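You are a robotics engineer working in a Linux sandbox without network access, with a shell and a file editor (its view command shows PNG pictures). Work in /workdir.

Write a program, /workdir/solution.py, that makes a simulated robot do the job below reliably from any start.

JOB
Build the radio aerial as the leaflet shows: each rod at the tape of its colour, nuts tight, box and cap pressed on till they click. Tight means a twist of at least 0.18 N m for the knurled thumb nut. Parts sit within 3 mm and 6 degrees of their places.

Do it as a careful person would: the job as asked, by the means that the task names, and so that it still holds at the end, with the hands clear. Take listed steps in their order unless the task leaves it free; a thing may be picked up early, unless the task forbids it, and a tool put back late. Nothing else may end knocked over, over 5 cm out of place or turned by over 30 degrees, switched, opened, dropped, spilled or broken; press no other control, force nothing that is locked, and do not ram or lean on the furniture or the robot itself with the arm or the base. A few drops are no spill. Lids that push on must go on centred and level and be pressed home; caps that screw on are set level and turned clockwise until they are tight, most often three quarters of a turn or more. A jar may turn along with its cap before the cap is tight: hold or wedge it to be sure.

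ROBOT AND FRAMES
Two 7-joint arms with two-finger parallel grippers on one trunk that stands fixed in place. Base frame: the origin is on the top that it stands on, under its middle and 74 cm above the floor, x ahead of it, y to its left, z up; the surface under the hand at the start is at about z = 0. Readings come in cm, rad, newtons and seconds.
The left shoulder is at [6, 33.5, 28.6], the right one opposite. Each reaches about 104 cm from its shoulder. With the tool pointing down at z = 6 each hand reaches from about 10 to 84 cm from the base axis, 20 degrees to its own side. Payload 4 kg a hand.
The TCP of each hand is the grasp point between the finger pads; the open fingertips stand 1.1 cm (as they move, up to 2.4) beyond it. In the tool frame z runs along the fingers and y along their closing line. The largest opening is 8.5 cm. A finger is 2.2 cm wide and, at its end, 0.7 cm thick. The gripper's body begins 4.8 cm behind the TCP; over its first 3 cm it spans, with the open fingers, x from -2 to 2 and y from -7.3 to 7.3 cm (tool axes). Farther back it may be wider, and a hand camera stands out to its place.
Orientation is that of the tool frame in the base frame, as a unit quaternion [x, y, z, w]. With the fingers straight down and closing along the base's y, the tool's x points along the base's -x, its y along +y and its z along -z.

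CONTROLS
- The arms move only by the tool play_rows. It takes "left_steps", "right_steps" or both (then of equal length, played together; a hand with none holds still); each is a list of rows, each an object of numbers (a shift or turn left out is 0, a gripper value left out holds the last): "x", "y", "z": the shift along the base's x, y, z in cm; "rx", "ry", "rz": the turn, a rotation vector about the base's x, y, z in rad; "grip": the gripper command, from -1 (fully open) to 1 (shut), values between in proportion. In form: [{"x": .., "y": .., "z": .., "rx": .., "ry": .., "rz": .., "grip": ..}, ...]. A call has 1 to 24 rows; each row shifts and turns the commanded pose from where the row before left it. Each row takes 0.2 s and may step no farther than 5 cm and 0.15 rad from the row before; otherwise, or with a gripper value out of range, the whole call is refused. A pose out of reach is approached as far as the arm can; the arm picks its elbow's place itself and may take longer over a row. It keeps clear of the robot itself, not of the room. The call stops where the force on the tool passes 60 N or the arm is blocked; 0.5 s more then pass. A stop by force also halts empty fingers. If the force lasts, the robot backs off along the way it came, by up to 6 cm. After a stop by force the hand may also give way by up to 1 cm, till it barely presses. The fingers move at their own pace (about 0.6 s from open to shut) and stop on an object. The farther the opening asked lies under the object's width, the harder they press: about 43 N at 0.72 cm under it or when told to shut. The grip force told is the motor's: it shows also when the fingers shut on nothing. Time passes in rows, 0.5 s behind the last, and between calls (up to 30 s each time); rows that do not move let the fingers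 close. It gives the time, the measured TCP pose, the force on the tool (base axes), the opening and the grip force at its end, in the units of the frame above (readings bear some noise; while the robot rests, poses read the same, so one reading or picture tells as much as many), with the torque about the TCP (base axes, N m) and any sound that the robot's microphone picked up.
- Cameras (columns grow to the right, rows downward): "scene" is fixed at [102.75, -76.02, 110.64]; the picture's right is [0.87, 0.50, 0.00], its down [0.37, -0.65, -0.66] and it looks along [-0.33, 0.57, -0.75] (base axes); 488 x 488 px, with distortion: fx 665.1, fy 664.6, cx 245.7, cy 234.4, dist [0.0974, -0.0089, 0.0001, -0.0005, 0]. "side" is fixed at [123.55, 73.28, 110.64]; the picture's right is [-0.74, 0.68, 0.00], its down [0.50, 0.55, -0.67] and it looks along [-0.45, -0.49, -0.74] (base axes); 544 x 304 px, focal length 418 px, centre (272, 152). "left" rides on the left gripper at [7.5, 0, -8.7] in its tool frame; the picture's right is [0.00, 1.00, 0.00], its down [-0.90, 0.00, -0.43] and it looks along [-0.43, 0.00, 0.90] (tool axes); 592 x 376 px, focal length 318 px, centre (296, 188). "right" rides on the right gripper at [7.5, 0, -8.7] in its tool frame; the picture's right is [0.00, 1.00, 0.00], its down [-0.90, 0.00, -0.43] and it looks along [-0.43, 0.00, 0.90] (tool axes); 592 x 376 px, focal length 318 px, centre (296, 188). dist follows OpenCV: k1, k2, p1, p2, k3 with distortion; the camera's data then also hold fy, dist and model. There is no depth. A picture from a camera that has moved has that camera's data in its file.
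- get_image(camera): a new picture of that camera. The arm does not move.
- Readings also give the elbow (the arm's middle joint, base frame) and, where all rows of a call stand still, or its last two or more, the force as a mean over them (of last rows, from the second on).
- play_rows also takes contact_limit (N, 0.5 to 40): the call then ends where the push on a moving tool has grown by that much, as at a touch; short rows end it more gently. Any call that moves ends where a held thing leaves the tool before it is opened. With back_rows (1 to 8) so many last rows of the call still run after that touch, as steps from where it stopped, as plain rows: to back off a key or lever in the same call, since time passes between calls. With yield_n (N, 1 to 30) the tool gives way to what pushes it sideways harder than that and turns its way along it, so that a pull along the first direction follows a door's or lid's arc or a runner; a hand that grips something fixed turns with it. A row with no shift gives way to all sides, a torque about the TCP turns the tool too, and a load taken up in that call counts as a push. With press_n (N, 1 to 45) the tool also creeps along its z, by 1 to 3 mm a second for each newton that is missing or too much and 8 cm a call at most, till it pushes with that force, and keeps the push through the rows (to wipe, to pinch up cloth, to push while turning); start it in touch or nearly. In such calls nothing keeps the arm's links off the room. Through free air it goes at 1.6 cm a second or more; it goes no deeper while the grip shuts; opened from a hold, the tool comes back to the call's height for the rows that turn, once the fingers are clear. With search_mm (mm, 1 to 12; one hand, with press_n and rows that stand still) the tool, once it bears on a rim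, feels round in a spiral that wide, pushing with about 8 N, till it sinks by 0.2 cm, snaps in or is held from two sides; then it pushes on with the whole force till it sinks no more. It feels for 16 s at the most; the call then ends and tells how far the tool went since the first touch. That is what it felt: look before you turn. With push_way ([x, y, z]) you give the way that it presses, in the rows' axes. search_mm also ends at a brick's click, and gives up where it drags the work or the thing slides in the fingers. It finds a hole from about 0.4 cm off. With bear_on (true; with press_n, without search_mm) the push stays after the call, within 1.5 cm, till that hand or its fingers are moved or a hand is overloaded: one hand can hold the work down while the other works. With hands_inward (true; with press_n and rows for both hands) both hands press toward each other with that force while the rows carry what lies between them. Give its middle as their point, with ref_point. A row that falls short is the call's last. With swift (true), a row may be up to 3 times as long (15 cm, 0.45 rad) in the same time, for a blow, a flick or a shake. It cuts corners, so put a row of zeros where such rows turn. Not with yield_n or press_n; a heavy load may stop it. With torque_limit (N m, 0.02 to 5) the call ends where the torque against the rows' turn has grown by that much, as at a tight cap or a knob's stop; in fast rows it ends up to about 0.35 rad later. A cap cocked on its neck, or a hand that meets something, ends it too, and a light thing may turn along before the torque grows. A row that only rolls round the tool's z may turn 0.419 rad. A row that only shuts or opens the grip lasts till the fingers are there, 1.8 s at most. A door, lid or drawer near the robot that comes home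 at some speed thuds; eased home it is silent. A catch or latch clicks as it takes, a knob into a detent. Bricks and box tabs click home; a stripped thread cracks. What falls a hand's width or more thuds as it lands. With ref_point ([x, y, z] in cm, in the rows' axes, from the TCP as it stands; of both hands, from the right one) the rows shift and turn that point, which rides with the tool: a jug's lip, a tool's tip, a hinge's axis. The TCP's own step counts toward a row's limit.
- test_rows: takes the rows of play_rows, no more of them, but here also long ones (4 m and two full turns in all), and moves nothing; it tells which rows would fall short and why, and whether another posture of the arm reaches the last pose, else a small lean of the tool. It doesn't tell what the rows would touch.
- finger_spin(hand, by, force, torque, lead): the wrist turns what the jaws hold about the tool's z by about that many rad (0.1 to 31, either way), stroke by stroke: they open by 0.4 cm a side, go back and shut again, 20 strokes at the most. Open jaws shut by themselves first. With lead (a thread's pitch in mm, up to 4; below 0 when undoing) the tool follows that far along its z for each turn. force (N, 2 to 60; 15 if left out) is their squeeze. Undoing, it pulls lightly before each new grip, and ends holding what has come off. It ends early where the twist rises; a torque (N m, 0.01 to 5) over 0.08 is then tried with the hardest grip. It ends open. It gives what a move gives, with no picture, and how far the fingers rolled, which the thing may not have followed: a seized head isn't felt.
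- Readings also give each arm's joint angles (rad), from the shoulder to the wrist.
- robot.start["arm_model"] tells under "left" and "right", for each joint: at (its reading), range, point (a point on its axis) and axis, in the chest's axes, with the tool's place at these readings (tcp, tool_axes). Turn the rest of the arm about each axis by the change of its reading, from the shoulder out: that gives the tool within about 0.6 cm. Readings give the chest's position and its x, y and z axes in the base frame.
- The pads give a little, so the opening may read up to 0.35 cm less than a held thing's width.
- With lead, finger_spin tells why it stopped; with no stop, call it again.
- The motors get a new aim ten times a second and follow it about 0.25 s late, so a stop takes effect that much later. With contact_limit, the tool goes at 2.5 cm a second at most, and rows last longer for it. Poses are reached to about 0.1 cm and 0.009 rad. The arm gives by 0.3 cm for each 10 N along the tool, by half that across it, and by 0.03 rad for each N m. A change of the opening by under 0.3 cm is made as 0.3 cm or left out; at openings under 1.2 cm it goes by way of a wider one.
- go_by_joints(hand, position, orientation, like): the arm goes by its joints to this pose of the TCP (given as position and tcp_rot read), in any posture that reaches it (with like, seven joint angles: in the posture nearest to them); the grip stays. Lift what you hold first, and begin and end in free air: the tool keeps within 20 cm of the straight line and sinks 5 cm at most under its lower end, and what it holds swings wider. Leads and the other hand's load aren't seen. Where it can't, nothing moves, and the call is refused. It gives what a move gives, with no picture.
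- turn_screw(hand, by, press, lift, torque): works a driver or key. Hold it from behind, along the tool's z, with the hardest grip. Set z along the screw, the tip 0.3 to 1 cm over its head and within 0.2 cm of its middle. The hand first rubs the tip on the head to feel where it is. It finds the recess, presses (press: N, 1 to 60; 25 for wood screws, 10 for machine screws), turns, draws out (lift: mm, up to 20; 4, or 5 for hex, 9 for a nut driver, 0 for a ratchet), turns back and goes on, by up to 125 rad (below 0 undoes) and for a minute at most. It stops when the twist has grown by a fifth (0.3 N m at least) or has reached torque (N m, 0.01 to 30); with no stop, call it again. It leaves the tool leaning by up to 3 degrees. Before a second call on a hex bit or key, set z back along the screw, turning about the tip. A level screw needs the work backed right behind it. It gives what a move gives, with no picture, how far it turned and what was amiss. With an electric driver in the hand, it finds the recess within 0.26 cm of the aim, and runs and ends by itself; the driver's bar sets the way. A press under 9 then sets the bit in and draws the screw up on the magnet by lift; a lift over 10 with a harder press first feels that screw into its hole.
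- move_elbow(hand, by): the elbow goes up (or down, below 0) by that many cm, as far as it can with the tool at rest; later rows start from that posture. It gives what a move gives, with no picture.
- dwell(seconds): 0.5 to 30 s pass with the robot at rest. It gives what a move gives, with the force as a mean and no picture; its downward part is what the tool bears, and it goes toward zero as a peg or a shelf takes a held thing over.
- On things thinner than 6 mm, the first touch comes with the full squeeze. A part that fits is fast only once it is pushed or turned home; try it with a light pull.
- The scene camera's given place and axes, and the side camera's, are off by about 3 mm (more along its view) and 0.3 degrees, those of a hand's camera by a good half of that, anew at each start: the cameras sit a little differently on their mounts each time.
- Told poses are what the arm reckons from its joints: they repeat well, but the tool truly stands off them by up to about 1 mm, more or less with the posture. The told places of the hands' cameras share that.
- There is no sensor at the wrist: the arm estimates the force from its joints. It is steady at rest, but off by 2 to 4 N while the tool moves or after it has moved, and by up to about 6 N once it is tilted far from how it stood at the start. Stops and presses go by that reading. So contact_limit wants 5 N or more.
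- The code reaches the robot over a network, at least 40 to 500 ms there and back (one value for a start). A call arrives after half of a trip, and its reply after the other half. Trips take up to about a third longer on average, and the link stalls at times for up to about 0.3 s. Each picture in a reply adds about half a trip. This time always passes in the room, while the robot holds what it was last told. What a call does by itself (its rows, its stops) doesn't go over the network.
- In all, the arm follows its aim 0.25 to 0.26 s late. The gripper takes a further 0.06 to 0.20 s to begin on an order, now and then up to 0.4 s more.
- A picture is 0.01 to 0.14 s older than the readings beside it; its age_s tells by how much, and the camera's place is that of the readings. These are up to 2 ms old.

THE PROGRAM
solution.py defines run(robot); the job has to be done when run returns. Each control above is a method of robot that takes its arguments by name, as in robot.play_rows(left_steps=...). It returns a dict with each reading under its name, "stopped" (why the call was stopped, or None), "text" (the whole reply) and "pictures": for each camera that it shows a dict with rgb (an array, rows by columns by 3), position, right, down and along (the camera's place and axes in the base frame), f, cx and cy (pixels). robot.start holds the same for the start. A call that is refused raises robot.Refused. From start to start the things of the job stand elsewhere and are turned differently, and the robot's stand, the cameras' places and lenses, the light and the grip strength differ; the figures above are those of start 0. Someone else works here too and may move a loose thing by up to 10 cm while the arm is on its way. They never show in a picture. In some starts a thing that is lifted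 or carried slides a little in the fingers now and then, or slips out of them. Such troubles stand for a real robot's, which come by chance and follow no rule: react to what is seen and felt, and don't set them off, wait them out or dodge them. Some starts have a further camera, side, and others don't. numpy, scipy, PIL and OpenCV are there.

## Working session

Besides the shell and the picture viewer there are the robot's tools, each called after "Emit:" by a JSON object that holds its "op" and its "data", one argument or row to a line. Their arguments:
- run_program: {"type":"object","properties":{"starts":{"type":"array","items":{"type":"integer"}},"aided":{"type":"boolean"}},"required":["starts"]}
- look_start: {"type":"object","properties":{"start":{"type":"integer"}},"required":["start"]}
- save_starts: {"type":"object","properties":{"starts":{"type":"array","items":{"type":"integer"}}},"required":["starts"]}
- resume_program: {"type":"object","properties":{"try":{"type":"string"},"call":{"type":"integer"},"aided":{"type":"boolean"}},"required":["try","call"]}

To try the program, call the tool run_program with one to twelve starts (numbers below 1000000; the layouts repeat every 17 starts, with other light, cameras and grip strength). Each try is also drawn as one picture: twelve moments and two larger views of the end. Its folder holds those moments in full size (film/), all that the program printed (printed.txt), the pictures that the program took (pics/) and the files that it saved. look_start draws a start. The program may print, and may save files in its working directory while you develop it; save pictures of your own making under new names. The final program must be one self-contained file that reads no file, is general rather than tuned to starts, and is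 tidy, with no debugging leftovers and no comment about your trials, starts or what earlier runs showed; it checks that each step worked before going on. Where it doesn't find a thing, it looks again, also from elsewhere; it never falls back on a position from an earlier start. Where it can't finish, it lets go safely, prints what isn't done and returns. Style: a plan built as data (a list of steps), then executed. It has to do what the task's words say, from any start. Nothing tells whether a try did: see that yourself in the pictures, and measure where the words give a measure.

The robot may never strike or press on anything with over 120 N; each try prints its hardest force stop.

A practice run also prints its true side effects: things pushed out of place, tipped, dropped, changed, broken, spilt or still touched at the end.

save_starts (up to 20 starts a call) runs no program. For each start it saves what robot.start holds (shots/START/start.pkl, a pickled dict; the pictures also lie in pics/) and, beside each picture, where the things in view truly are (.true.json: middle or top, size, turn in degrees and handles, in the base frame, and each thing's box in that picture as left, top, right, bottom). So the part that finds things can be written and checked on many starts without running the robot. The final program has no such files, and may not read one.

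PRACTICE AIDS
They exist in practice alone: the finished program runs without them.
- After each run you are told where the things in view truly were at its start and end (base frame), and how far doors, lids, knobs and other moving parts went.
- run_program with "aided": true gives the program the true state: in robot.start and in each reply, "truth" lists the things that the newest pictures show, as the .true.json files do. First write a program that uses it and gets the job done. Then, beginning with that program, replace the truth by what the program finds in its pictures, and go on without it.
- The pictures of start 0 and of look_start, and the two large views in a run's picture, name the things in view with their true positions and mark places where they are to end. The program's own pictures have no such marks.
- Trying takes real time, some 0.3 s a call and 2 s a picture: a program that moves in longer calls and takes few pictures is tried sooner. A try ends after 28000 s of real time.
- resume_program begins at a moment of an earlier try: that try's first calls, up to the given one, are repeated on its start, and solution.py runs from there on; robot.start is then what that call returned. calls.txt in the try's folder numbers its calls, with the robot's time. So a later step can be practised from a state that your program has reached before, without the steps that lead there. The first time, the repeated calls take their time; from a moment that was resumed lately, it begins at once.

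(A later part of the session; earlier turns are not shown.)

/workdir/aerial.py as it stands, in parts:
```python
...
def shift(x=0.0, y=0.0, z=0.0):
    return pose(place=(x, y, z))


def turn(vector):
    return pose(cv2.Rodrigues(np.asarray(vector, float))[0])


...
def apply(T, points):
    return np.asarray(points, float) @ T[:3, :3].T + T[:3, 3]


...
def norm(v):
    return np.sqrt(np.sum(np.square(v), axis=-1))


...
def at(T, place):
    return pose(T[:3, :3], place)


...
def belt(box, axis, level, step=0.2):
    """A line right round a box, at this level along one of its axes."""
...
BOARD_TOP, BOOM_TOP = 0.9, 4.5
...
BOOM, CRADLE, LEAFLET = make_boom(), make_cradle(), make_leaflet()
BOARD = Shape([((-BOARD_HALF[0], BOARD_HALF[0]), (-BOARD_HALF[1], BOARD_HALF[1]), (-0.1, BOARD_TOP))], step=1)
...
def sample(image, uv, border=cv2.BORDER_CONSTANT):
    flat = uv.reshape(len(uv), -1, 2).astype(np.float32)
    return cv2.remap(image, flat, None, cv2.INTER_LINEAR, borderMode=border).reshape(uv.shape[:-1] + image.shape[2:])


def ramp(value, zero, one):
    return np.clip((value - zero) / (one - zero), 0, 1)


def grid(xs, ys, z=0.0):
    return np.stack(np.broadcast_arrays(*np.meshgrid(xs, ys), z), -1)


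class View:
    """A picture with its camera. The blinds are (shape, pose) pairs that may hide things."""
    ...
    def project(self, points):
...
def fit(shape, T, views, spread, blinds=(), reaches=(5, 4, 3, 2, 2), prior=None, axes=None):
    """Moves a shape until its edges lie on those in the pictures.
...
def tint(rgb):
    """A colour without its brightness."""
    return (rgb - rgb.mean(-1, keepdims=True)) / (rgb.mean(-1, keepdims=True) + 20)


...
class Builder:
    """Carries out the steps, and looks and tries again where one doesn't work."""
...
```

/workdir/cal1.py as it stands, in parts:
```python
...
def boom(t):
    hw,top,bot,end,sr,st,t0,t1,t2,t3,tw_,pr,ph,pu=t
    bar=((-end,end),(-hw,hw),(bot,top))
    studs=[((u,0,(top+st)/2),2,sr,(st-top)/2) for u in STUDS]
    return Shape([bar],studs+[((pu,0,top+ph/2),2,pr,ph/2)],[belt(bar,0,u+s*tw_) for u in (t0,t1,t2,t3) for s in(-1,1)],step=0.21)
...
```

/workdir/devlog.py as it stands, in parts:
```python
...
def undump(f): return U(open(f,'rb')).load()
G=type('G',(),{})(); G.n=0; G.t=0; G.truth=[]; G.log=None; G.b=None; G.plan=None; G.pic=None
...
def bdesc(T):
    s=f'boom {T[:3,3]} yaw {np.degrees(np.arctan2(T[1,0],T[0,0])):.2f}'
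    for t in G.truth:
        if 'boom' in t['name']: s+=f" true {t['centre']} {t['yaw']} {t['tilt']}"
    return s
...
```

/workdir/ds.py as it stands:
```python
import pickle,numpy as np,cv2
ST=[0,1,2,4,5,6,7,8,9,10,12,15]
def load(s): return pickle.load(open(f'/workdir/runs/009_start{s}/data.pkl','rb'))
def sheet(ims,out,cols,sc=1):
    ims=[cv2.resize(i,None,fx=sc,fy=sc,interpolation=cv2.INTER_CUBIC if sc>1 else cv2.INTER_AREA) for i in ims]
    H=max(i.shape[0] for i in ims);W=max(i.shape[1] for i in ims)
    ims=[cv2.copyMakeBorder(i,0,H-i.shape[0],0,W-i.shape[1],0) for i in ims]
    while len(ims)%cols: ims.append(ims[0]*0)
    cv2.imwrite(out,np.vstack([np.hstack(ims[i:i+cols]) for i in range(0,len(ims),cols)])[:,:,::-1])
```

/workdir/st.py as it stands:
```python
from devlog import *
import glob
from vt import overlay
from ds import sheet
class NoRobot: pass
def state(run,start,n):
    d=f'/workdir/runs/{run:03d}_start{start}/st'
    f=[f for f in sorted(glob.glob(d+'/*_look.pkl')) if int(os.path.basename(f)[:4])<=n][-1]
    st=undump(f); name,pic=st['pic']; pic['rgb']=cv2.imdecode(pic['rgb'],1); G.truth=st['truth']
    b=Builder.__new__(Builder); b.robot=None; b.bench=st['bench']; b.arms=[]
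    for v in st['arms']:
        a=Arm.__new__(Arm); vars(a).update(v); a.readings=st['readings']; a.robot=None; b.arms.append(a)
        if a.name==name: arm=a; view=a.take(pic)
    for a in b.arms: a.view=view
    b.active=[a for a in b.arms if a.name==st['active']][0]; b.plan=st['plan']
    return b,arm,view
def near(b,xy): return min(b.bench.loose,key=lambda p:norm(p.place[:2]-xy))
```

```bash
cd /workdir; cat src/60_bench.py; cat rp.py; cat devlog.py
```

```text
# ---------------------------------------------------------------- what is known about the bench

CLOSE = 28      # a look from nearer than this tells for sure how a part lies
PLAY = 0.75     # how far the boom may seem to be from its cradle's middle, by its play and the cameras' errors


class Bench:
    """Where the boom, the leaflet and the parts are."""

    def __init__(self, boom, leaflet):
        self.boom, self.cradle, self.leaflet = boom, boom, leaflet
        self.loose = []
        self.mounted = {}       # by step: the part's pose in the boom's frame

    def aerial(self, without=None):
        return [(BOOM, self.boom), (CRADLE, self.boom)] + [(step.kind.shape, self.boom @ T) for step, T in self.mounted.items()
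                                                           if step is not without]

    def fixtures(self):
        return self.aerial() + [(RACK, self.boom), (LEAFLET, self.leaflet @ shift(y=-0.7) @ LEAFLET_LEAN),
                                (LEAFLET_STAND, self.leaflet), (POSTS, np.eye(4))]

    def footing(self, on_top):
        """The frame that tells the ground under a part: for one on top of the boom, it is raised that high."""
        return shift(z=(BOOM_TOP - BOARD_TOP) * on_top) @ levelled(self.boom)

    def blinds(self, part=None):
        """What may hide a part."""
        return self.aerial() + [other.solid for other in self.loose if other is not part and part is not None
                                and norm(other.place - part.place) < other.kind.shape.radius + part.kind.shape.radius + 2]

    def cloud(self, without=None, fixed=True):
        """Points all over what is in the way."""
        things = self.fixtures() * fixed + [part.solid for part in self.loose if part is not without]
        return np.vstack([np.zeros((0, 3))] + [apply(T, shape.skin) for shape, T in things])

    def room(self, shape, T, cloud):
        """How far a shape is from the cloud (2 at most), and how far it is above the ground."""
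        local = apply(inverse(T), cloud)
        near = local[((local > shape.bounds[0] - 2) & (local < shape.bounds[1] + 2)).all(1)]
        points = apply(T, shape.points)
        points = points[points[:, 2] < points[:, 2].min() + BOARD_TOP]
        return shape.distance(near).min(initial=2), np.min(points[:, 2] - ground(self.boom, points))

    def free_spots(self, part):
        """Places on the board with room all round, or for a rod the empty notches, each with the room that it has."""
        if part.kind.name == "rod":
            cloud = self.cloud(part, fixed=False)
            poses = [self.boom @ shift(x, 0, NOTCH_HEIGHT) for x in NOTCHES]
            return [(T[:3, 3], room) for T in poses if (room := self.room(part.kind.shape, T, cloud)[0]) > 1]
        cloud = self.cloud(part)
        cloud = cloud[cloud[:, 2] < 12][::3, :2]
        spots = apply(self.boom, grid(np.arange(-39, 20, 2), np.arange(-12, 12.1, 2), BOARD_TOP).reshape(-1, 3))
        return [(spot, room) for spot in spots if (room := norm(cloud - spot[:2]).min()) > 4]

    def track_boom(self, view, blinds=()):
        """Measures the boom anew where enough of it shows. Gives False if the picture speaks against it."""
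        blinds, level = self.aerial()[1:] + list(blinds), levelled(self.boom)
        found = Fit(self.boom, 0, 0)
        for axis, span in ((1, 0.3), (0, 0.6), (1, 0.3)):
            off = (inverse(self.cradle) @ found.pose)[axis, 3]
            starts = [found.pose] + [found.pose @ shift(*(step - off) * np.eye(3)[axis]) for step in np.arange(-span, span + 0.01, 0.15)]
            fits = [fit(BOOM, T, [view], (0.5, 0.5, 0.02, 0.001, 0.001, 0.01), blinds, (4, 3, 2, 2), prior=level) for T in starts]
            found = max(fits, key=lambda f: f.share - 0.2 * abs((inverse(level) @ f.pose)[0, 3])
                        - (norm(f.pose[:3, 3] - self.cradle[:3, 3]) > PLAY))
        much_shows = found.length > 0.9 * view.focal[0]
        if found.share < 0.5 and much_shows:
            afar = refit_boom(self.cradle, [view], blinds)
            if afar.share > 0.62:
                found, self.cradle = afar, levelled(afar.pose)
        if found.share > 0.45 and found.length > 0.35 * view.focal[0]:
            self.boom = found.pose
        return found.share > 0.45 or not much_shows

    def in_sight(self, kind, T, view, blinds):
        """The share of a part's outline that the picture can show."""
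        outline = kind.shape.outline(apply(inverse(T), view.eye))
        return view.shows(apply(T, outline[:, :3]), blinds).mean()

    def credible(self, kind, found, view, colours, blinds, familiar=False):
        """Whether a part's own edges and its colour bear out a fit. For a familiar part, clear edges will do."""
        least_share, least_fill, least_sum = kind.proof
        if kind.name == "rod":
            return found.share > least_share + 0.12 * (not familiar) and found.length > 8 * view.scale(found.pose[:3, 3])
        outline = kind.shape.outline(apply(inverse(found.pose), view.eye))
        uv, normal, length = view.trace(outline, found.pose)
        length = counted_once(uv, normal, length)
        own = view.shows(apply(found.pose, outline[:, :3]), blinds) & (sample(colours.free.astype(np.uint8), uv[:, None])[:, 0] > 0)
        if length[own].sum() < (0.35 if familiar else 0.55) * length.sum():
            return False
        miss, clear = view.snap(uv[own], normal[own], 2)
        share = np.average(clear * np.exp(-0.5 * (miss / 0.7) ** 2), weights=length[own])
        if familiar and length[own].sum() > 0.9 * length.sum():
            share = max(share, found.share)
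        fill = colours.fill(kind, view.cover([(kind.shape, found.pose)]))
        return (share > least_share and fill > least_fill and share + 0.7 * fill > least_sum) or (familiar and share > least_share + 0.05)

    def refit(self, part, view, colours, thorough):
        """A known part's pose in a new picture, or None if it isn't there."""
        kind, blinds, footing = part.kind, self.blinds(part), self.footing(part.place[2] > BOOM_TOP + 0.4)
        if kind.name == "rod":
            found = fit_rod(kind, part.pose, view, self.boom, blinds)
        else:
            starts = [part.pose] + (around(part.pose, 0.3, 0.15) if thorough else [])
            if kind.round and thorough:
                starts += [T @ turn(np.pi * X) for T in starts[:5]]
            found = max((fit_part(kind, T, view, footing, blinds, (5, 4, 3, 2)) for T in starts), key=merit)
            if thorough and (part.seen_from > CLOSE or found.share < 0.5):
                for leaning in (False, True):
                    other = search_part(kind, view, view.project(part.place), footing, blinds, leaning)
                    found = max(other, found, key=rank)
                    if found.share > 0.6:
                        break
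            if kind.round:      # it is taken to point the way that it did, unless the picture speaks against that
                either = found, fit_part(kind, found.pose @ turn(np.pi * X), view, footing, blinds)
                found = max(either, key=lambda f: merit(f) * (1.08 if f.pose[:3, 2] @ part.pose[:3, 2] > 0 else 1))
        if footing[2, 3] > 0:
            colours = self.colours(view, on_top=True)
        familiar = part.seen_from <= CLOSE and norm(found.pose[:3, 3] - part.place) < 0.6
        return found if self.credible(kind, found, view, colours, blinds, familiar) else None

    def update(self, view, target=None, held=()):
        """Checks the known parts against a picture, and takes in those that are new in it."""
        colours = self.colours(view, held)
        for part in list(self.loose):
            distance = norm(part.place - view.eye)
            shown = self.in_sight(part.kind, part.pose, view, self.blinds(part) + list(held))
            if part is not target and shown < (0.9 if part.kind.name == "rod" else 0.75):
                continue
            close = target is not None and norm(part.place - target.place) < 8 and part.seen_from > CLOSE
            found = self.refit(part, view, colours, part is target or close)
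            if found is None:
                if distance < 1.5 * part.seen_from or part is target:
                    self.loose.remove(part)
            elif part is target or distance < 1.2 * part.seen_from:
                part.pose = found.pose
                part.seen_from = distance if part is target or close or distance > CLOSE else part.seen_from
        for kind in RODS.values():
            if all(known.kind is not kind for known in self.loose + list(self.mounted)) and not held:
                hidden = view.cover([self.fixtures()[0]] + self.fixtures()[-3:] + view.blinds, 2)
                found = search_rod(kind, view, hidden, self.boom, self.aerial())
                if found and found.share > 0.48:
                    self.add(kind, found.pose, view)
        for kind in (BOX, NUT, CAP, SADDLE):
            if sum(step.kind is kind for step in self.mounted) < kind.count:
                self.discover(kind, view, colours)

    def discover(self, kind, view, colours, on_top=False):
        """Looks for new parts of a kind. A saddle has no colour of its own, so what was taken for one may prove to be another part."""
        def known():
            return [part for part in self.loose if kind is SADDLE or part.kind is not SADDLE]

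        footing = self.footing(on_top)
        spots = [(pixel, view.at_height(pixel, footing[2, 3] + 2)) for _, pixel in colours.spots(kind, view.cover([part.solid for part in known()], 2))]
        spots = [(pixel, place) for pixel, place in spots if not on_top or BOOM.distance(apply(inverse(self.boom), [place]))[0] < 1.8]
        for pixel, place in spots[:6]:
            if all(part.distance_to(place) > 0.3 for part in known()):
                found = search_part(kind, view, np.array(pixel), footing, self.aerial(), leaning=on_top)
                if self.credible(kind, found, view, colours, self.aerial()) and all(part.distance_to(found.pose[:3, 3]) > 0.3 for part in known()):
                    self.add(kind, found.pose, view)

    def colours(self, view, held=(), on_top=False):
        """The picture's colours, without what is known to be there; the boom is left in where a part may lie on it."""
        return Colours(view, self.boom, [thing for thing in self.fixtures() if not (on_top and thing[0] is BOOM)] + list(held))

    def add(self, kind, T, view):
        part = Part(kind, T, max(norm(T[:3, 3] - view.eye), CLOSE + 1))
        self.loose = [other for other in self.loose if other.kind is not SADDLE or part.distance_to(other.place) > 0.6] + [part]
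"""pictures of a plain run -> views"""
from st import *
import json
def picture(run,s,n,name=None):
    f=glob.glob(f'runs/{run:03d}_start{s}/pics/{n:03d}_{name or "*"}.png')[0]
    return f.split('_')[-1][:-4],{**json.load(open(f[:-3]+'json')),'rgb':cv2.imread(f)[...,::-1].copy()}
def draw(view,things,scale=2.5,crop=None):
    im=cv2.resize(view.rgb.astype(np.uint8),None,fx=scale,fy=scale,interpolation=cv2.INTER_CUBIC)
    for (shape,T),c in zip(things,[(0,255,0),(255,0,255),(0,255,255),(255,255,0)]*3):
        for q in view.project(apply(T,view.edges_of(shape,T)[:,:3])): cv2.circle(im,tuple(((q+0.5)*scale).astype(int)),1,c,-1)
    if crop: im=im[int(crop[1]*scale):int(crop[3]*scale),int(crop[0]*scale):int(crop[2]*scale)]
    return im[...,::-1]
"""Development wrapper: logs what the program does, saves its state, and restores it for resumed tries."""
import os,sys,time,pickle,io,traceback,json
import numpy as np, cv2
cv2.setNumThreads(1)
import aerial as A
from aerial import *
np.set_printoptions(precision=2,suppress=True,linewidth=200)
KINDS={'saddle':SADDLE,'nut':NUT,'box':BOX,'cap':CAP,**RODS}
KN={id(v):k for k,v in KINDS.items()}
class P(pickle.Pickler):
    def persistent_id(s,o):
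        if isinstance(o,Kind): return KN[id(o)]
class U(pickle.Unpickler):
    def persistent_load(s,k): return KINDS[k]
def dump(o,f): P(open(f,'wb')).dump(o)
def undump(f): return U(open(f,'rb')).load()
G=type('G',(),{})(); G.n=0; G.t=0; G.truth=[]; G.log=None; G.b=None; G.plan=None; G.pic=None
def log(*a):
    if G.log: print(f'{G.n:4d} {G.t:6.1f}',*a,file=G.log,flush=True)
class Proxy:
    def __init__(s,r): s.r=r; s.start=r.start; s.Refused=r.Refused
    def __getattr__(s,name):
        def f(**k):
            G.n+=1
            try: rep=getattr(s.r,name)(**k)
            except s.Refused as e: log('   REFUSED',name,e); raise
            G.t=rep.get('time',G.t)
            if name=='get_image':
                G.truth=rep.get('truth',[]); G.pic=(k['camera'],rep['pictures'][k['camera']])
                if G.b and G.b.bench: save(f'st/{G.n:04d}_look.pkl',G.pic)
            elif name=='test_rows':
                if 'fall short' in rep['text']: log('   . test_rows',rep['text'][:250].replace('\n',' '))
            else:
                h=k.get('hand') or ('left' if 'left_steps' in k else 'right'); rows=k.get(h+'_steps',[])
                o={a:b for a,b in k.items() if 'steps' not in a and a!='hand'}
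                log('   .',name[:6],h[0],len(rows),o or '','p',np.array(rep[h+'_position']),'F',rep[h+'_contact_force'],'w',rep[h+'_gripper_width'],'g',rep[h+'_gripper_force'],'q7',rep[h+'_joint angles'][6],('STOP '+rep['stopped']) if rep['stopped'] else '',('HEARD '+str(rep['heard'])) if rep.get('heard') else '')
                if name=='finger_spin': log('   .',[l for l in rep['text'].split('\n') if not l.startswith(('hardest','stops so','time','left','right','chest'))])
            return rep
        return f
def save(f,pic=None,**k):
    b=G.b
    if pic: pic=(pic[0],{**pic[1],'rgb':cv2.imencode('.png',np.asarray(pic[1]['rgb']))[1]})
    dump(dict(bench=b.bench,plan=G.plan,n=G.n,active=b.active.name,pic=pic,truth=G.truth,readings={k:v for k,v in b.arms[0].readings.items() if k!='pictures'},
              arms=[{k:v for k,v in vars(a).items() if k not in('robot','readings','view')} for a in b.arms],**k),f)
def desc(kind,T):
    s=f'{KN[id(kind)]} {T[:3,3]} yaw {np.degrees(np.arctan2(T[1,0],T[0,0])):.0f} tilt {np.degrees(tilt(T)):.0f}'
    c=[t for t in G.truth if (KN[id(kind)]+'-' if kind.name=='rod' else kind.name) in t['name']]
    if c:
        t=min(c,key=lambda t:norm(t['centre']-T[:3,3])); s+=f"  (err {T[:3,3]-t['centre']} true yaw {t['yaw']} tilt {t['tilt']})"
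    return s
def bdesc(T):
    s=f'boom {T[:3,3]} yaw {np.degrees(np.arctan2(T[1,0],T[0,0])):.2f}'
    for t in G.truth:
        if 'boom' in t['name']: s+=f" true {t['centre']} {t['yaw']} {t['tilt']}"
    return s
def wrap_(cls,name,before=None,after=None):
    if not hasattr(cls,name): return
    f=getattr(cls,name)
    def g(*a,**k):
        if before: before(*a,**k)
        r=f(*a,**k)
        if after: after(r,*a,**k)
        return r
    setattr(cls,name,g)
def tinit(s,m):
    Exception.__init__(s,m); fr=sys._getframe(1); log('TROUBLE',m,'@',fr.f_code.co_name,'<',fr.f_back.f_code.co_name,'<',fr.f_back.f_back.f_code.co_name)
Trouble.__init__=tinit
old={}
def upd0(s,*a,**k): old.clear(); old.update({p:p.pose for p in s.loose})
def upd1(r,s,*a,**k):
    for p in old:
        if p not in s.loose: log('  - gone',desc(p.kind,p.pose))
    for p in s.loose:
        if p not in old: log('  + new',desc(p.kind,p.pose))
        elif norm(p.place-old[p][:3,3])>0.5 or norm(rotvec(p.pose@inverse(old[p])))>0.3: log('  ~ moved',desc(p.kind,p.pose))
def pick0(s,part,m):
    log('pick',m.arm.name,'final' if m.final else f'to {m.goal[:3,3]}',desc(part.kind,part.pose),f'lean {np.degrees(tilt(part.pose@m.grasp@DOWN)):.0f}/{np.degrees(tilt(m.goal@m.grasp@DOWN)):.0f} open {m.opening:.1f} width {m.width}')
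def grasp0(s,arm,view): G.g=arm.grasp
def grasp1(r,s,arm,view):
    d=inverse(arm.grasp)@G.g; log('  grasp moved',(inverse(arm.grasp)-inverse(G.g))[:3,3],np.degrees(rotvec(inverse(arm.grasp)@G.g)),desc(arm.held.kind,view.tool@inverse(arm.grasp)))
def do0(s,step):
    log('==== STEP',step.name,f'cpu {time.process_time():.0f}'); save(f'st/{G.n:04d}_step.pkl',step=G.plan.index(step))
def install():
    wrap_(Bench,'update',upd0,upd1)
    wrap_(Bench,'refit',None,lambda r,s,part,view,col,thorough: thorough and log('  refit',desc(part.kind,r.pose) if r else f'{part.kind.name} None',f'share {r.share:.2f}' if r else ''))
    wrap_(Bench,'track_boom',None,lambda r,s,*a,**k: log('  track',r,bdesc(s.boom)))
    wrap_(Builder,'pick',pick0)
    wrap_(Builder,'check_grasp',grasp0,grasp1)
    wrap_(Builder,'measure_seated',None,lambda r,s,arm,step,e: log('  seated',None if r is None else f'local {r[:3,3]} '+desc(step.kind,s.bench.boom@r)))
    wrap_(Builder,'find_bench',None,lambda r,s: log('bench',r,bdesc(s.bench.boom),'leaflet',s.bench.leaflet[:3,3]))
    wrap_(Builder,'do',do0)
    for n in('recover','put_down','thread_on','screw','snap','withdraw','view_of','push'): wrap_(Builder,n,lambda *a,n=n,**k: log(' >',n))
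    mp=A.make_plan
    def make_plan(t): G.plan=mp(t); return G.plan if G.upto is None else G.plan[:G.upto]
    A.make_plan=make_plan
    init=Builder.__init__
    def binit(s,robot): init(s,robot); G.b=s; log('calibration',[a.camera_error[:3,3] for a in s.arms])
    Builder.__init__=binit
def run(robot,resume=None,upto=None,then=None):
    os.makedirs('st',exist_ok=True); G.log=open('log.txt','w'); G.upto=upto; install(); robot=Proxy(robot)
    try:
        if resume is None: A.run(robot)
        else:
            st=undump(resume); G.n=st['n']; G.plan=st['plan']; n=resume.split('_start')[1].split('/')[0]
            now=robot.start; robot.start=pickle.load(open(os.path.dirname(resume)+'/start.pkl','rb')); pickle.dump(robot.start,open('st/start.pkl','wb'))
            b=Builder(robot); b.bench=st['bench']; b.bench.cradle=getattr(b.bench,'cradle',levelled(b.bench.boom)); b.arms[0].readings.update(st['readings'])
            for a,v in zip(b.arms,st['arms']): vars(a).update(v)
            b.active=[a for a in b.arms if a.name==st['active']][0]
            if then: then(b,st)
            else:
                for step in G.plan[st['step']:upto]: b.do(step)
                b.withdraw()
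    except BaseException:
        log('CRASH',traceback.format_exc()); print(traceback.format_exc()[-600:])
    finally:
        if resume is None: pickle.dump(robot.start,open('st/start.pkl','wb'))
        log('END',f'cpu {time.process_time():.0f}')
```

```bash
cd /workdir; cat st.py; cat t5.py; cat > q1.py <<'E'
from st import *
import rp
for s in (76,80):
    d=f'runs/031_start{s}/st/'
    for f in sorted(glob.glob(d+'*_look.pkl')):
        S=undump(f); b=S['bench']; 
        tb=[t for t in S['truth'] if 'boom' in t['name']]
        print(f[-13:],S['pic'][0],b.boom[:3,3],round(np.degrees(np.arctan2(b.boom[1,0],b.boom[0,0])),2),[(t['centre'],t['yaw']) for t in tb])
E
python3 q1.py
```

```text
from devlog import *
import glob
from vt import overlay
from ds import sheet
class NoRobot: pass
def state(run,start,n):
    d=f'/workdir/runs/{run:03d}_start{start}/st'
    f=[f for f in sorted(glob.glob(d+'/*_look.pkl')) if int(os.path.basename(f)[:4])<=n][-1]
    st=undump(f); name,pic=st['pic']; pic['rgb']=cv2.imdecode(pic['rgb'],1); G.truth=st['truth']
    b=Builder.__new__(Builder); b.robot=None; b.bench=st['bench']; b.arms=[]
    for v in st['arms']:
        a=Arm.__new__(Arm); vars(a).update(v); a.readings=st['readings']; a.robot=None; b.arms.append(a)
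        if a.name==name: arm=a; view=a.take(pic)
    for a in b.arms: a.view=view
    b.active=[a for a in b.arms if a.name==st['active']][0]; b.plan=st['plan']
    return b,arm,view
def near(b,xy): return min(b.bench.loose,key=lambda p:norm(p.place[:2]-xy))
from rp import *
ims=[]
a=list(map(int,sys.argv[1:]))
for run,s,n in zip(a[::3],a[1::3],a[2::3]):
    b,arm,v=state(run,s,n); im=draw(v,[p.solid for p in b.bench.loose if v.shows(p.place[None])[0]],1.25).copy(); cv2.putText(im,f'{s}/{n}',(5,20),0,0.7,(255,0,255),2); ims.append(im)
if len(ims)%2: ims.append(0*ims[0])
cv2.imwrite('view/a.png',np.vstack([np.hstack(ims[i:i+2]) for i in range(0,len(ims),2)]))
0005_look.pkl scene [59.268 17.16   0.075] 89.72 []
0006_look.pkl side [59.268 17.16   0.075] 89.72 []
0009_look.pkl left [59.268 17.16   0.075] 89.72 []
0012_look.pkl left [59.268 17.16   0.075] 89.72 [([58.0, 18.0, 5.3], 90.0)]
0015_look.pkl left [59.268 17.16   0.075] 89.72 [([58.0, 18.0, 5.3], 90.0)]
0018_look.pkl left [59.268 17.16   0.075] 89.72 []
0021_look.pkl left [59.268 17.16   0.075] 89.72 [([58.0, 18.0, 5.3], 90.0)]
0024_look.pkl left [59.896 17.953  0.   ] 89.86 [([58.0, 18.0, 5.3], 90.0)]
0027_look.pkl left [59.896 17.953  0.   ] 89.86 [([58.0, 18.0, 5.3], 90.0)]
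0030_look.pkl left [59.896 17.953  0.   ] 89.86 [([58.0, 18.0, 5.3], 90.0)]
0033_look.pkl left [59.896 17.953  0.   ] 89.86 []
0036_look.pkl left [59.896 17.953  0.   ] 89.86 [([58.0, 18.0, 5.3], 90.0)]
0039_look.pkl left [59.839 17.983  0.   ] 89.91 [([58.0, 18.0, 5.3], 90.0)]
0042_look.pkl left [59.839 17.983  0.   ] 89.91 [([58.0, 18.0, 5.3], 90.0)]
0045_look.pkl left [59.839 17.983  0.   ] 89.91 [([58.0, 18.0, 5.3], 90.0)]
0048_look.pkl left [59.839 17.983  0.   ] 89.91 []
0051_look.pkl left [59.839 17.983  0.   ] 89.91 [([58.0, 18.0, 5.3], 90.0)]
0005_look.pkl scene [54.701 12.828  0.048] 89.22 []
0006_look.pkl side [54.701 12.828  0.048] 89.22 []
0009_look.pkl left [54.701 12.828  0.048] 89.22 []
0012_look.pkl left [54.701 12.828  0.048] 89.22 [([53.0, 13.0, 5.3], 90.0)]
0015_look.pkl left [54.701 12.828  0.048] 89.22 [([53.0, 13.0, 5.3], 90.0)]
0018_look.pkl left [54.701 12.828  0.048] 89.22 []
0021_look.pkl left [54.701 12.828  0.048] 89.22 [([53.0, 13.0, 5.3], 90.0)]
0024_look.pkl left [54.986 12.915  0.   ] 89.8 [([53.0, 13.0, 5.3], 90.0)]
0027_look.pkl left [54.986 12.915  0.   ] 89.8 [([53.0, 13.0, 5.3], 90.0)]
0030_look.pkl left [54.986 12.915  0.   ] 89.8 [([53.0, 13.0, 5.3], 90.0)]
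0033_look.pkl left [54.986 12.915  0.   ] 89.8 []
0036_look.pkl left [54.986 12.915  0.   ] 89.8 [([53.0, 13.0, 5.3], 90.0)]
0039_look.pkl left [54.998 12.876  0.   ] 89.87 [([53.0, 13.0, 5.3], 90.0)]
0042_look.pkl left [54.998 12.876  0.   ] 89.87 [([53.0, 13.0, 5.3], 90.0)]
0045_look.pkl left [54.998 12.876  0.   ] 89.87 [([53.0, 13.0, 5.3], 90.0)]
0048_look.pkl left [54.998 12.876  0.   ] 89.87 []
0051_look.pkl left [54.998 12.876  0.   ] 89.87 [([53.0, 13.0, 5.3], 90.0)]
```

View /workdir/runs/031_start76/pics/015_left.png

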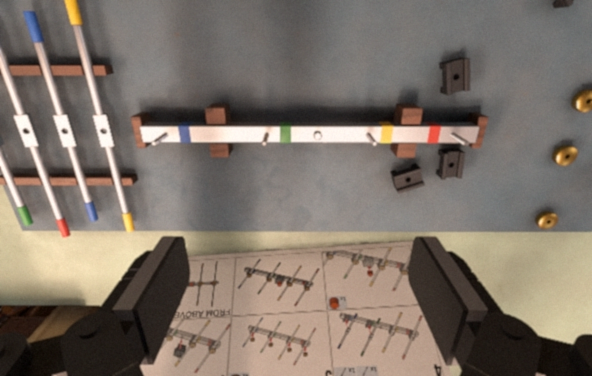

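```bash
cd /workdir; cat src/30_fit.py; cat > q2.py <<'E'
from st import *
import rp
ims=[]
for s in (76,80):
    st=pickle.load(open(f'runs/031_start{s}/st/start.pkl','rb'))
    for name in ('scene','side','left','right'):
        if name in st['pictures']:
            im=np.asarray(st['pictures'][name]['rgb'])[...,::-1]
            ims.append(cv2.resize(im,(488,int(488*im.shape[0]/im.shape[1]))))
H=max(i.shape[0] for i in ims)
ims=[np.pad(i,((0,H-i.shape[0]),(0,0),(0,0))) for i in ims]
cv2.imwrite('view/a.png',np.vstack([np.hstack(ims[:4]),np.hstack(ims[4:])]))
E
python3 q2.py
```

```text
# ---------------------------------------------------------------- pictures

CHANCE = 0.3     # how well an edge that isn't there is borne out by a cluttered picture


def disc(radius):
    return cv2.getStructuringElement(cv2.MORPH_ELLIPSE, (2 * int(radius) + 1,) * 2)


def sample(image, uv, border=cv2.BORDER_CONSTANT):
    flat = uv.reshape(len(uv), -1, 2).astype(np.float32)
    return cv2.remap(image, flat, None, cv2.INTER_LINEAR, borderMode=border).reshape(uv.shape[:-1] + image.shape[2:])


def ramp(value, zero, one):
    return np.clip((value - zero) / (one - zero), 0, 1)


def grid(xs, ys, z=0.0):
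    return np.stack(np.broadcast_arrays(*np.meshgrid(xs, ys), z), -1)


class View:
    """A picture with its camera. The blinds are (shape, pose) pairs that may hide things."""

    def __init__(self, picture, correction=np.eye(4), blinds=()):
        self.rgb = np.asarray(picture["rgb"])[..., :3].astype(np.float32)
        axes = np.column_stack([picture["right"], picture["down"], picture["along"]])
        self.pose = correction @ pose(Rotation.from_matrix(axes).as_matrix(), picture["position"])
        self.eye = self.pose[:3, 3]
        self.focal = np.array([picture["f"], picture.get("fy") or picture["f"]], float)
        self.centre = np.array([picture["cx"], picture["cy"]], float) - 0.5
        self.lens = np.array(picture["dist"], float) if picture.get("dist") is not None else np.zeros(5)
        self.size = np.array(self.rgb.shape[1::-1])
        self.blinds = list(blinds)
        self._edge_maps = {}

    def moved(self, T, blinds):
        """The same camera at another pose, to tell what it would show from there."""
        other = copy.copy(self)
        other.pose, other.eye, other.blinds = T, T[:3, 3], blinds
        return other

    def project(self, points):
        p = apply(inverse(self.pose), points)
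        xy = p[..., :2] / np.maximum(p[..., 2:], 1e-3)
        if self.lens.any():
            k1, k2, p1, p2, k3 = self.lens[:5]
            x, y = xy[..., :1], xy[..., 1:]
            r = np.minimum(x * x + y * y, 1.5)
            xy = xy * (1 + r * (k1 + r * (k2 + r * k3))) + np.concatenate(
                [2 * p1 * x * y + p2 * (r + 2 * x * x), p1 * (r + 2 * y * y) + 2 * p2 * x * y], -1)
        return xy * self.focal + self.centre

    def at_height(self, pixel, z):
        """Where the ray through a pixel meets this height."""
        xy = ((np.array(pixel, float) - self.centre) / self.focal).reshape(1, 1, 2)
        ray = self.pose[:3, :3] @ np.append(cv2.undistortPoints(xy, np.eye(3), self.lens), 1)
        return self.eye + ray * (z - self.eye[2]) / min(ray[2], -1e-3)

    def shows(self, points, blinds=(), margin=4):
        uv = self.project(points)
        seen = ((uv > margin) & (uv < self.size - 1 - margin)).all(-1)
        for shape, T in self.blinds + list(blinds):
            if seen.any():
                back = inverse(T)
                seen[seen] = ~shape.hides(apply(back, points[seen]), apply(back, self.eye), shrink=-0.04)
        return seen

    def cover(self, things, grow=0):
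        """The pixels that these (shape, pose) pairs take up."""
        mask = np.zeros(self.rgb.shape[:2], np.uint8)
        for shape, T in things:
            for piece in shape.pieces:
                points = apply(T, piece)
                points = points[(points - self.eye) @ self.pose[:3, 2] > 1]
                if len(points) > 2:
                    cv2.fillConvexPoly(mask, cv2.convexHull(np.round(self.project(points) * 4).astype(np.int32)), 1, shift=2)
        return cv2.dilate(mask, disc(grow)) > 0

    def scale(self, point):
        """Pixels to a cm at this point."""
        return self.focal[0] / max((point - self.eye) @ self.pose[:3, 2], 1)

    def colours(self, uv):
        return sample(self.rgb, uv, cv2.BORDER_REPLICATE)

    def trace(self, edges, T, shifts=0):
        """A shape's edges in the picture: pixels, normals and lengths."""
        uv = self.project(apply(T, edges[:, :3]) + shifts)
        along = (self.project(apply(T, edges[:, :3] + 0.1 * edges[:, 3:]) + shifts) - uv) * 10
        length = np.maximum(norm(along), 1e-6)
        return uv, along[..., ::-1] * (-1, 1) / length[..., None], length

    def edge_maps(self, slack):
        """For each of eight directions, how clearly an edge runs that way within slack pixels."""
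        if slack not in self._edge_maps:
            smooth = cv2.GaussianBlur(self.rgb, (0, 0), 0.7 + 0.1 * slack)
            gx, gy = (cv2.Sobel(smooth, -1, *order, scale=0.125) for order in ((1, 0), (0, 1)))
            xx, xy, yy = (np.sum(a * b, -1) for a, b in ((gx, gx), (gx, gy), (gy, gy)))
            slope = np.sqrt(xx + yy) + 1e-6
            clear = (1 - np.exp(-(slope / (smooth.sum(-1) + 90) / 0.022) ** 2)) * (slope / cv2.dilate(slope, disc(1))) ** 4
            way = 0.5 * np.arctan2(2 * xy, xx - yy)
            maps = [cv2.GaussianBlur(cv2.dilate(clear * np.cos(way - k * np.pi / 8) ** 10, disc(slack)), (0, 0), 0.7 * slack)
                    for k in range(8)]
            self._edge_maps[slack] = np.pad(maps, ((0, 0), (1, 1), (1, 1)), constant_values=CHANCE)
        return self._edge_maps[slack]

    def support(self, uv, normal, length, slack):
        """By how many pixels of these edges the picture does better than chance."""
        way = np.round(np.arctan2(normal[..., 1], normal[..., 0]) * 8 / np.pi).astype(int) % 8
        pixel = np.clip(np.round(uv) + 1, 0, self.size + 1).astype(int)
        return np.sum((self.edge_maps(slack)[way, pixel[..., 1], pixel[..., 0]] - CHANCE) * length, -1)

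    def edges_of(self, shape, T, blinds=()):
        edges = shape.outline(apply(inverse(T), self.eye))
        return edges[self.shows(apply(T, edges[:, :3]), blinds)]

    def snap(self, uv, normal, reach):
        """How far along each normal the likeliest edge lies, and how clear it is (0 to 1)."""
        steps = np.arange(-reach - 2, reach + 2.1, 0.5)
        grid = (uv[:, None, None] + steps[:, None, None] * normal[:, None, None]
                + np.array([-2, -1, 0, 1, 2])[:, None] * (normal[:, ::-1] * (1, -1))[:, None, None])
        profile = self.colours(grid).mean(2)
        slope = norm(profile[:, 4:] + profile[:, 3:-1] - profile[:, 1:-3] - profile[:, :-4])
        contrast = slope / (profile[:, 2:-2].sum(-1) + 90)
        before, here, after = slope[:, :-2], slope[:, 1:-1], slope[:, 2:]
        place = steps[3:-3] + 0.25 * (before - after) / np.minimum(before - 2 * here + after, -1e-6)
        clear = np.where((here > before) & (here >= after), 1 - np.exp(-(contrast[:, 1:-1] / 0.09) ** 2), 0)
        best = np.argmax(clear * np.sqrt(here) * np.exp(-2 * (steps[3:-3] / reach) ** 2), 1)[:, None]
        clear = np.take_along_axis(clear, best, 1)[:, 0]
        return np.where(clear > 0, np.take_along_axis(place, best, 1)[:, 0], 0), clear


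def counted_once(uv, normal, length):
    """The lengths of edges in a picture, shared out where several lie on top of each other."""
    uv, normal = uv.astype(np.float32), normal.astype(np.float32)
    across, along = (np.subtract(np.sum(uv * way, 1)[:, None], way @ uv.T) for way in (normal, normal[:, ::-1] * np.float32([1, -1])))
    width = max(float(length.max()), 3)
    near = np.exp(-0.5 * np.minimum(np.square(along / width) + np.square(across / 1.5), 40)) * np.square(np.square(normal @ normal.T))
    return length / np.maximum(near @ length / (2.5 * width), 1)


@dataclass
class Fit:
    pose: np.ndarray
    share: float        # of the edges in sight, the share that the picture bears out
    length: float       # of the edges in sight, in pixels
    odds: float = 1.0   # how likely such a pose is in itself


def fit(shape, T, views, spread, blinds=(), reaches=(5, 4, 3, 2, 2), prior=None, axes=None):
    """Moves a shape until its edges lie on those in the pictures.

    The spread tells how far it may be from the prior pose: three shifts, then three turns, along
    the given axes (the prior's own if left out).
    """
    prior = T if prior is None else prior
    axes = (prior if axes is None else axes)[:3, :3]
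    pull = np.diag(1 / np.square(spread))
    for reach in reaches:
        slopes, misses, weights, traces = [], [], [], []
        for view in views:
            edges = view.edges_of(shape, T, blinds)
            if len(edges):
                uv, normal, length = view.trace(edges, T)
                miss, clear = view.snap(uv, normal, reach)
                points = apply(T, edges[:, :3])
                slope = np.column_stack([np.sum((view.project(points + 0.01 * a) - uv) * normal, 1) * 100
                                         for a in np.eye(3)])
                slopes.append(np.hstack([slope @ axes, np.cross(points - T[:3, 3], slope) @ axes]))
                misses.append(miss), weights.append(clear), traces.append((uv, normal, length))
        if not slopes:
            return Fit(T, 0.0, 0.0)
        J, miss, clear, length = map(np.concatenate, (slopes, misses, weights, [trace[2] for trace in traces]))
        off = np.concatenate([(T[:3, 3] - prior[:3, 3]) @ axes, rotvec(T @ inverse(prior)) @ axes])
        step = np.zeros(6)
        for width in np.geomspace(reach, max(0.2 * reach, 0.5), 6):
            weight = clear * np.minimum(length, 4) / 4 / (1 + ((miss - J @ step) / width) ** 2) ** 2 / width ** 2
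            step = np.linalg.solve(J.T * weight @ J + pull, J.T * weight @ miss - pull @ off)
        T = at(turn(axes @ step[3:]) @ T, T[:3, 3] + axes @ step[:3])
    length = np.concatenate([counted_once(*trace) for trace in traces])
    return Fit(T, np.average(clear * np.exp(-0.5 * ((miss - J @ step) / 0.7) ** 2), weights=length), length.sum())
```

View /workdir/view/a.png

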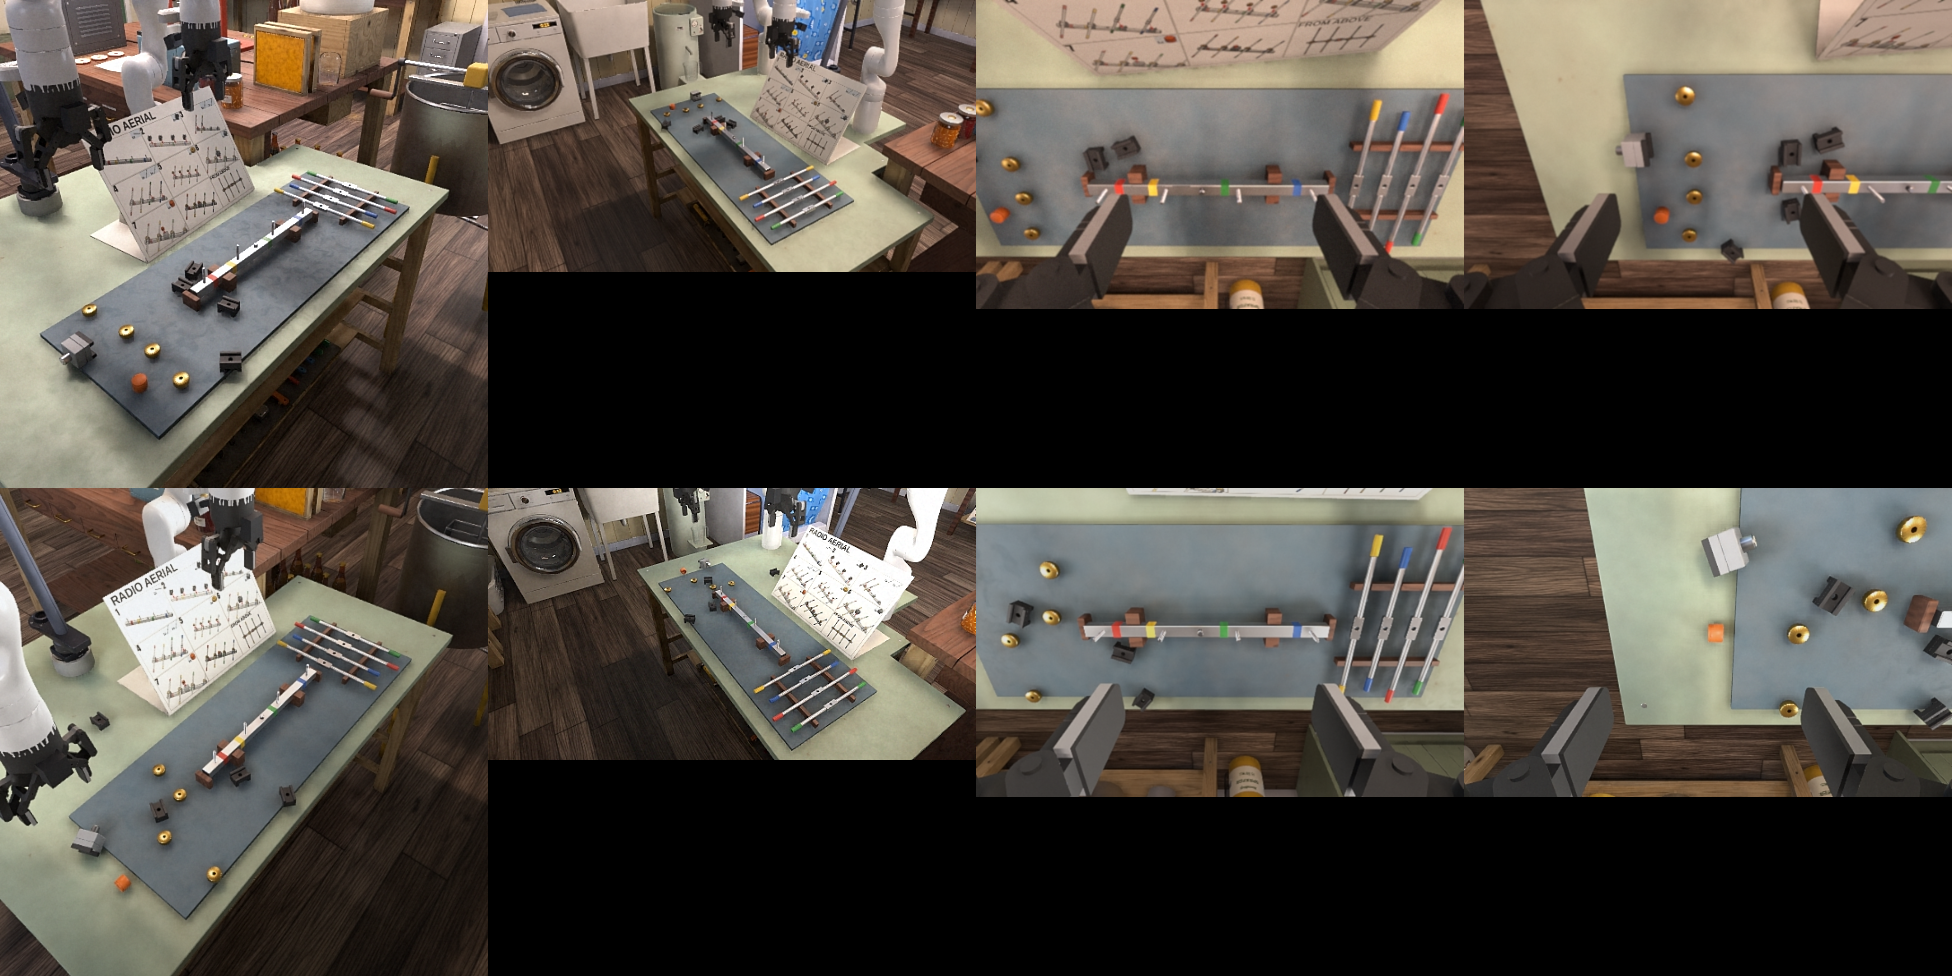

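```bash
cd /workdir; ls shots | tr '\n' ' '; cat > q3.py <<'E'
from st import *
import aerial as A
def views_of(st):
    r=type('R',(),{})(); r.start=st
    b=Builder(r)
    fixed = [View(picture) for name, picture in st["pictures"].items() if name not in ("left", "right")]
    return fixed+[a.view for a in b.arms]
def stages(views):
    rim = belt(np.column_stack([BOARD.low[0], BOARD.high[0]]), 2, BOARD_TOP, 4)
    out = np.cross(rim[:, 3:], Z) / norm(rim[:, 3:])[:, None]
    found = shift(50, 0)
    for step, steps, yaws in ((2, 20, np.arange(0, np.pi, 0.07)), (0.7, 4, np.arange(-4, 5) * 0.02), (0.25, 4, np.arange(-3, 4) * 0.007)):
        span = np.arange(-steps, steps + 1) * step
        shifts, guesses = grid(span, span).reshape(-1, 1, 3), []
        for yaw in yaws:
            T, score = found @ turn(yaw * Z), 0
            for view in views:
                inner, outer = (sample(view.rgb, view.project(apply(T, rim[:, :3] + side * (step + 0.3) * out) + shifts))
                                for side in (-1, 1))
                score = score + (ramp(outer.sum(-1) / (inner.sum(-1) + 1), 1.1, 1.5) * inner.any(-1)
                                 * ramp((tint(inner) - tint(outer)) @ (-0.5, -0.5, 1), 0, 0.1)).sum(-1)
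            guesses.append((score.max(), at(T, T[:3, 3] + shifts[score.argmax(), 0])))
        score, found = max(guesses, key=lambda guess: guess[0])
        print(score/len(rim),bdesc(found))
    return found
if __name__=='__main__':
  for s in (76,80):
    st=pickle.load(open(f'runs/031_start{s}/st/start.pkl','rb')); G.truth=st['truth']
    v=views_of(st); f=stages(v)
    for x in np.linspace(-1.6,1.6,5):
      for y in (-0.3,0.3):
        r=fit(BOOM, f @ shift(x, y), v, (1, 1, 0.03, 0.001, 0.001, 0.02), (), (5, 4, 3, 2)); print(x,y,round(r.share,2),bdesc(r.pose))
E
python3 q3.py
```

```text
0 1 10 11 12 13 14 15 16 17 2 20 22 3 37 39 4 5 54 6 7 8 9 1.575081483867622 boom [58. 18.  0.] yaw 88.24 true [58.0, 18.0, 5.3] 90.0 0
1.1138386546700778 boom [58. 18.  0.] yaw 90.53 true [58.0, 18.0, 5.3] 90.0 0
0.8560747002957678 boom [59.   18.75  0.  ] yaw 90.13 true [58.0, 18.0, 5.3] 90.0 0
-1.6 -0.3 0.39 boom [59.268 17.16   0.075] yaw 89.72 true [58.0, 18.0, 5.3] 90.0 0
-1.6 0.3 0.39 boom [59.01  17.441 -0.086] yaw 89.94 true [58.0, 18.0, 5.3] 90.0 0
-0.8 -0.3 0.38 boom [59.276 17.972  0.068] yaw 89.73 true [58.0, 18.0, 5.3] 90.0 0
-0.8 0.3 0.38 boom [59.006 18.022 -0.083] yaw 89.99 true [58.0, 18.0, 5.3] 90.0 0
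0.0 -0.3 0.38 boom [59.279 18.655  0.067] yaw 89.75 true [58.0, 18.0, 5.3] 90.0 0
0.0 0.3 0.36 boom [58.996 18.807 -0.072] yaw 90.01 true [58.0, 18.0, 5.3] 90.0 0
0.8000000000000003 -0.3 0.37 boom [59.281 19.302  0.066] yaw 89.76 true [58.0, 18.0, 5.3] 90.0 0
0.8000000000000003 0.3 0.37 boom [59.005 19.264 -0.081] yaw 90.00 true [58.0, 18.0, 5.3] 90.0 0
1.6 -0.3 0.36 boom [59.293 20.19   0.063] yaw 89.79 true [58.0, 18.0, 5.3] 90.0 0
1.6 0.3 0.34 boom [59.011 20.527 -0.084] yaw 89.98 true [58.0, 18.0, 5.3] 90.0 0
1.4136958962004322 boom [54. 12.  0.] yaw 88.24 true [53.0, 13.0, 5.3] 90.0 0
0.9568070165399011 boom [54.  13.4  0. ] yaw 89.38 true [53.0, 13.0, 5.3] 90.0 0
0.8307529362406393 boom [55.   12.65  0.  ] yaw 89.78 true [53.0, 13.0, 5.3] 90.0 0
-1.6 -0.3 0.27 boom [54.909 11.104  0.011] yaw 89.79 true [53.0, 13.0, 5.3] 90.0 0
-1.6 0.3 0.27 boom [54.877 11.056  0.042] yaw 89.70 true [53.0, 13.0, 5.3] 90.0 0
-0.8 -0.3 0.29 boom [54.914 12.238  0.012] yaw 89.83 true [53.0, 13.0, 5.3] 90.0 0
-0.8 0.3 0.29 boom [54.797 11.986  0.069] yaw 89.37 true [53.0, 13.0, 5.3] 90.0 0
0.0 -0.3 0.31 boom [54.913 12.837  0.012] yaw 89.79 true [53.0, 13.0, 5.3] 90.0 0
0.0 0.3 0.33 boom [54.71  12.826  0.043] yaw 89.19 true [53.0, 13.0, 5.3] 90.0 0
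0.8000000000000003 -0.3 0.31 boom [54.922 12.887  0.012] yaw 89.85 true [53.0, 13.0, 5.3] 90.0 0
0.8000000000000003 0.3 0.31 boom [54.895 12.855  0.035] yaw 89.76 true [53.0, 13.0, 5.3] 90.0 0
1.6 -0.3 0.29 boom [54.913 14.153  0.02 ] yaw 89.78 true [53.0, 13.0, 5.3] 90.0 0
1.6 0.3 0.31 boom [54.745 14.12   0.064] yaw 89.21 true [53.0, 13.0, 5.3] 90.0 0
```

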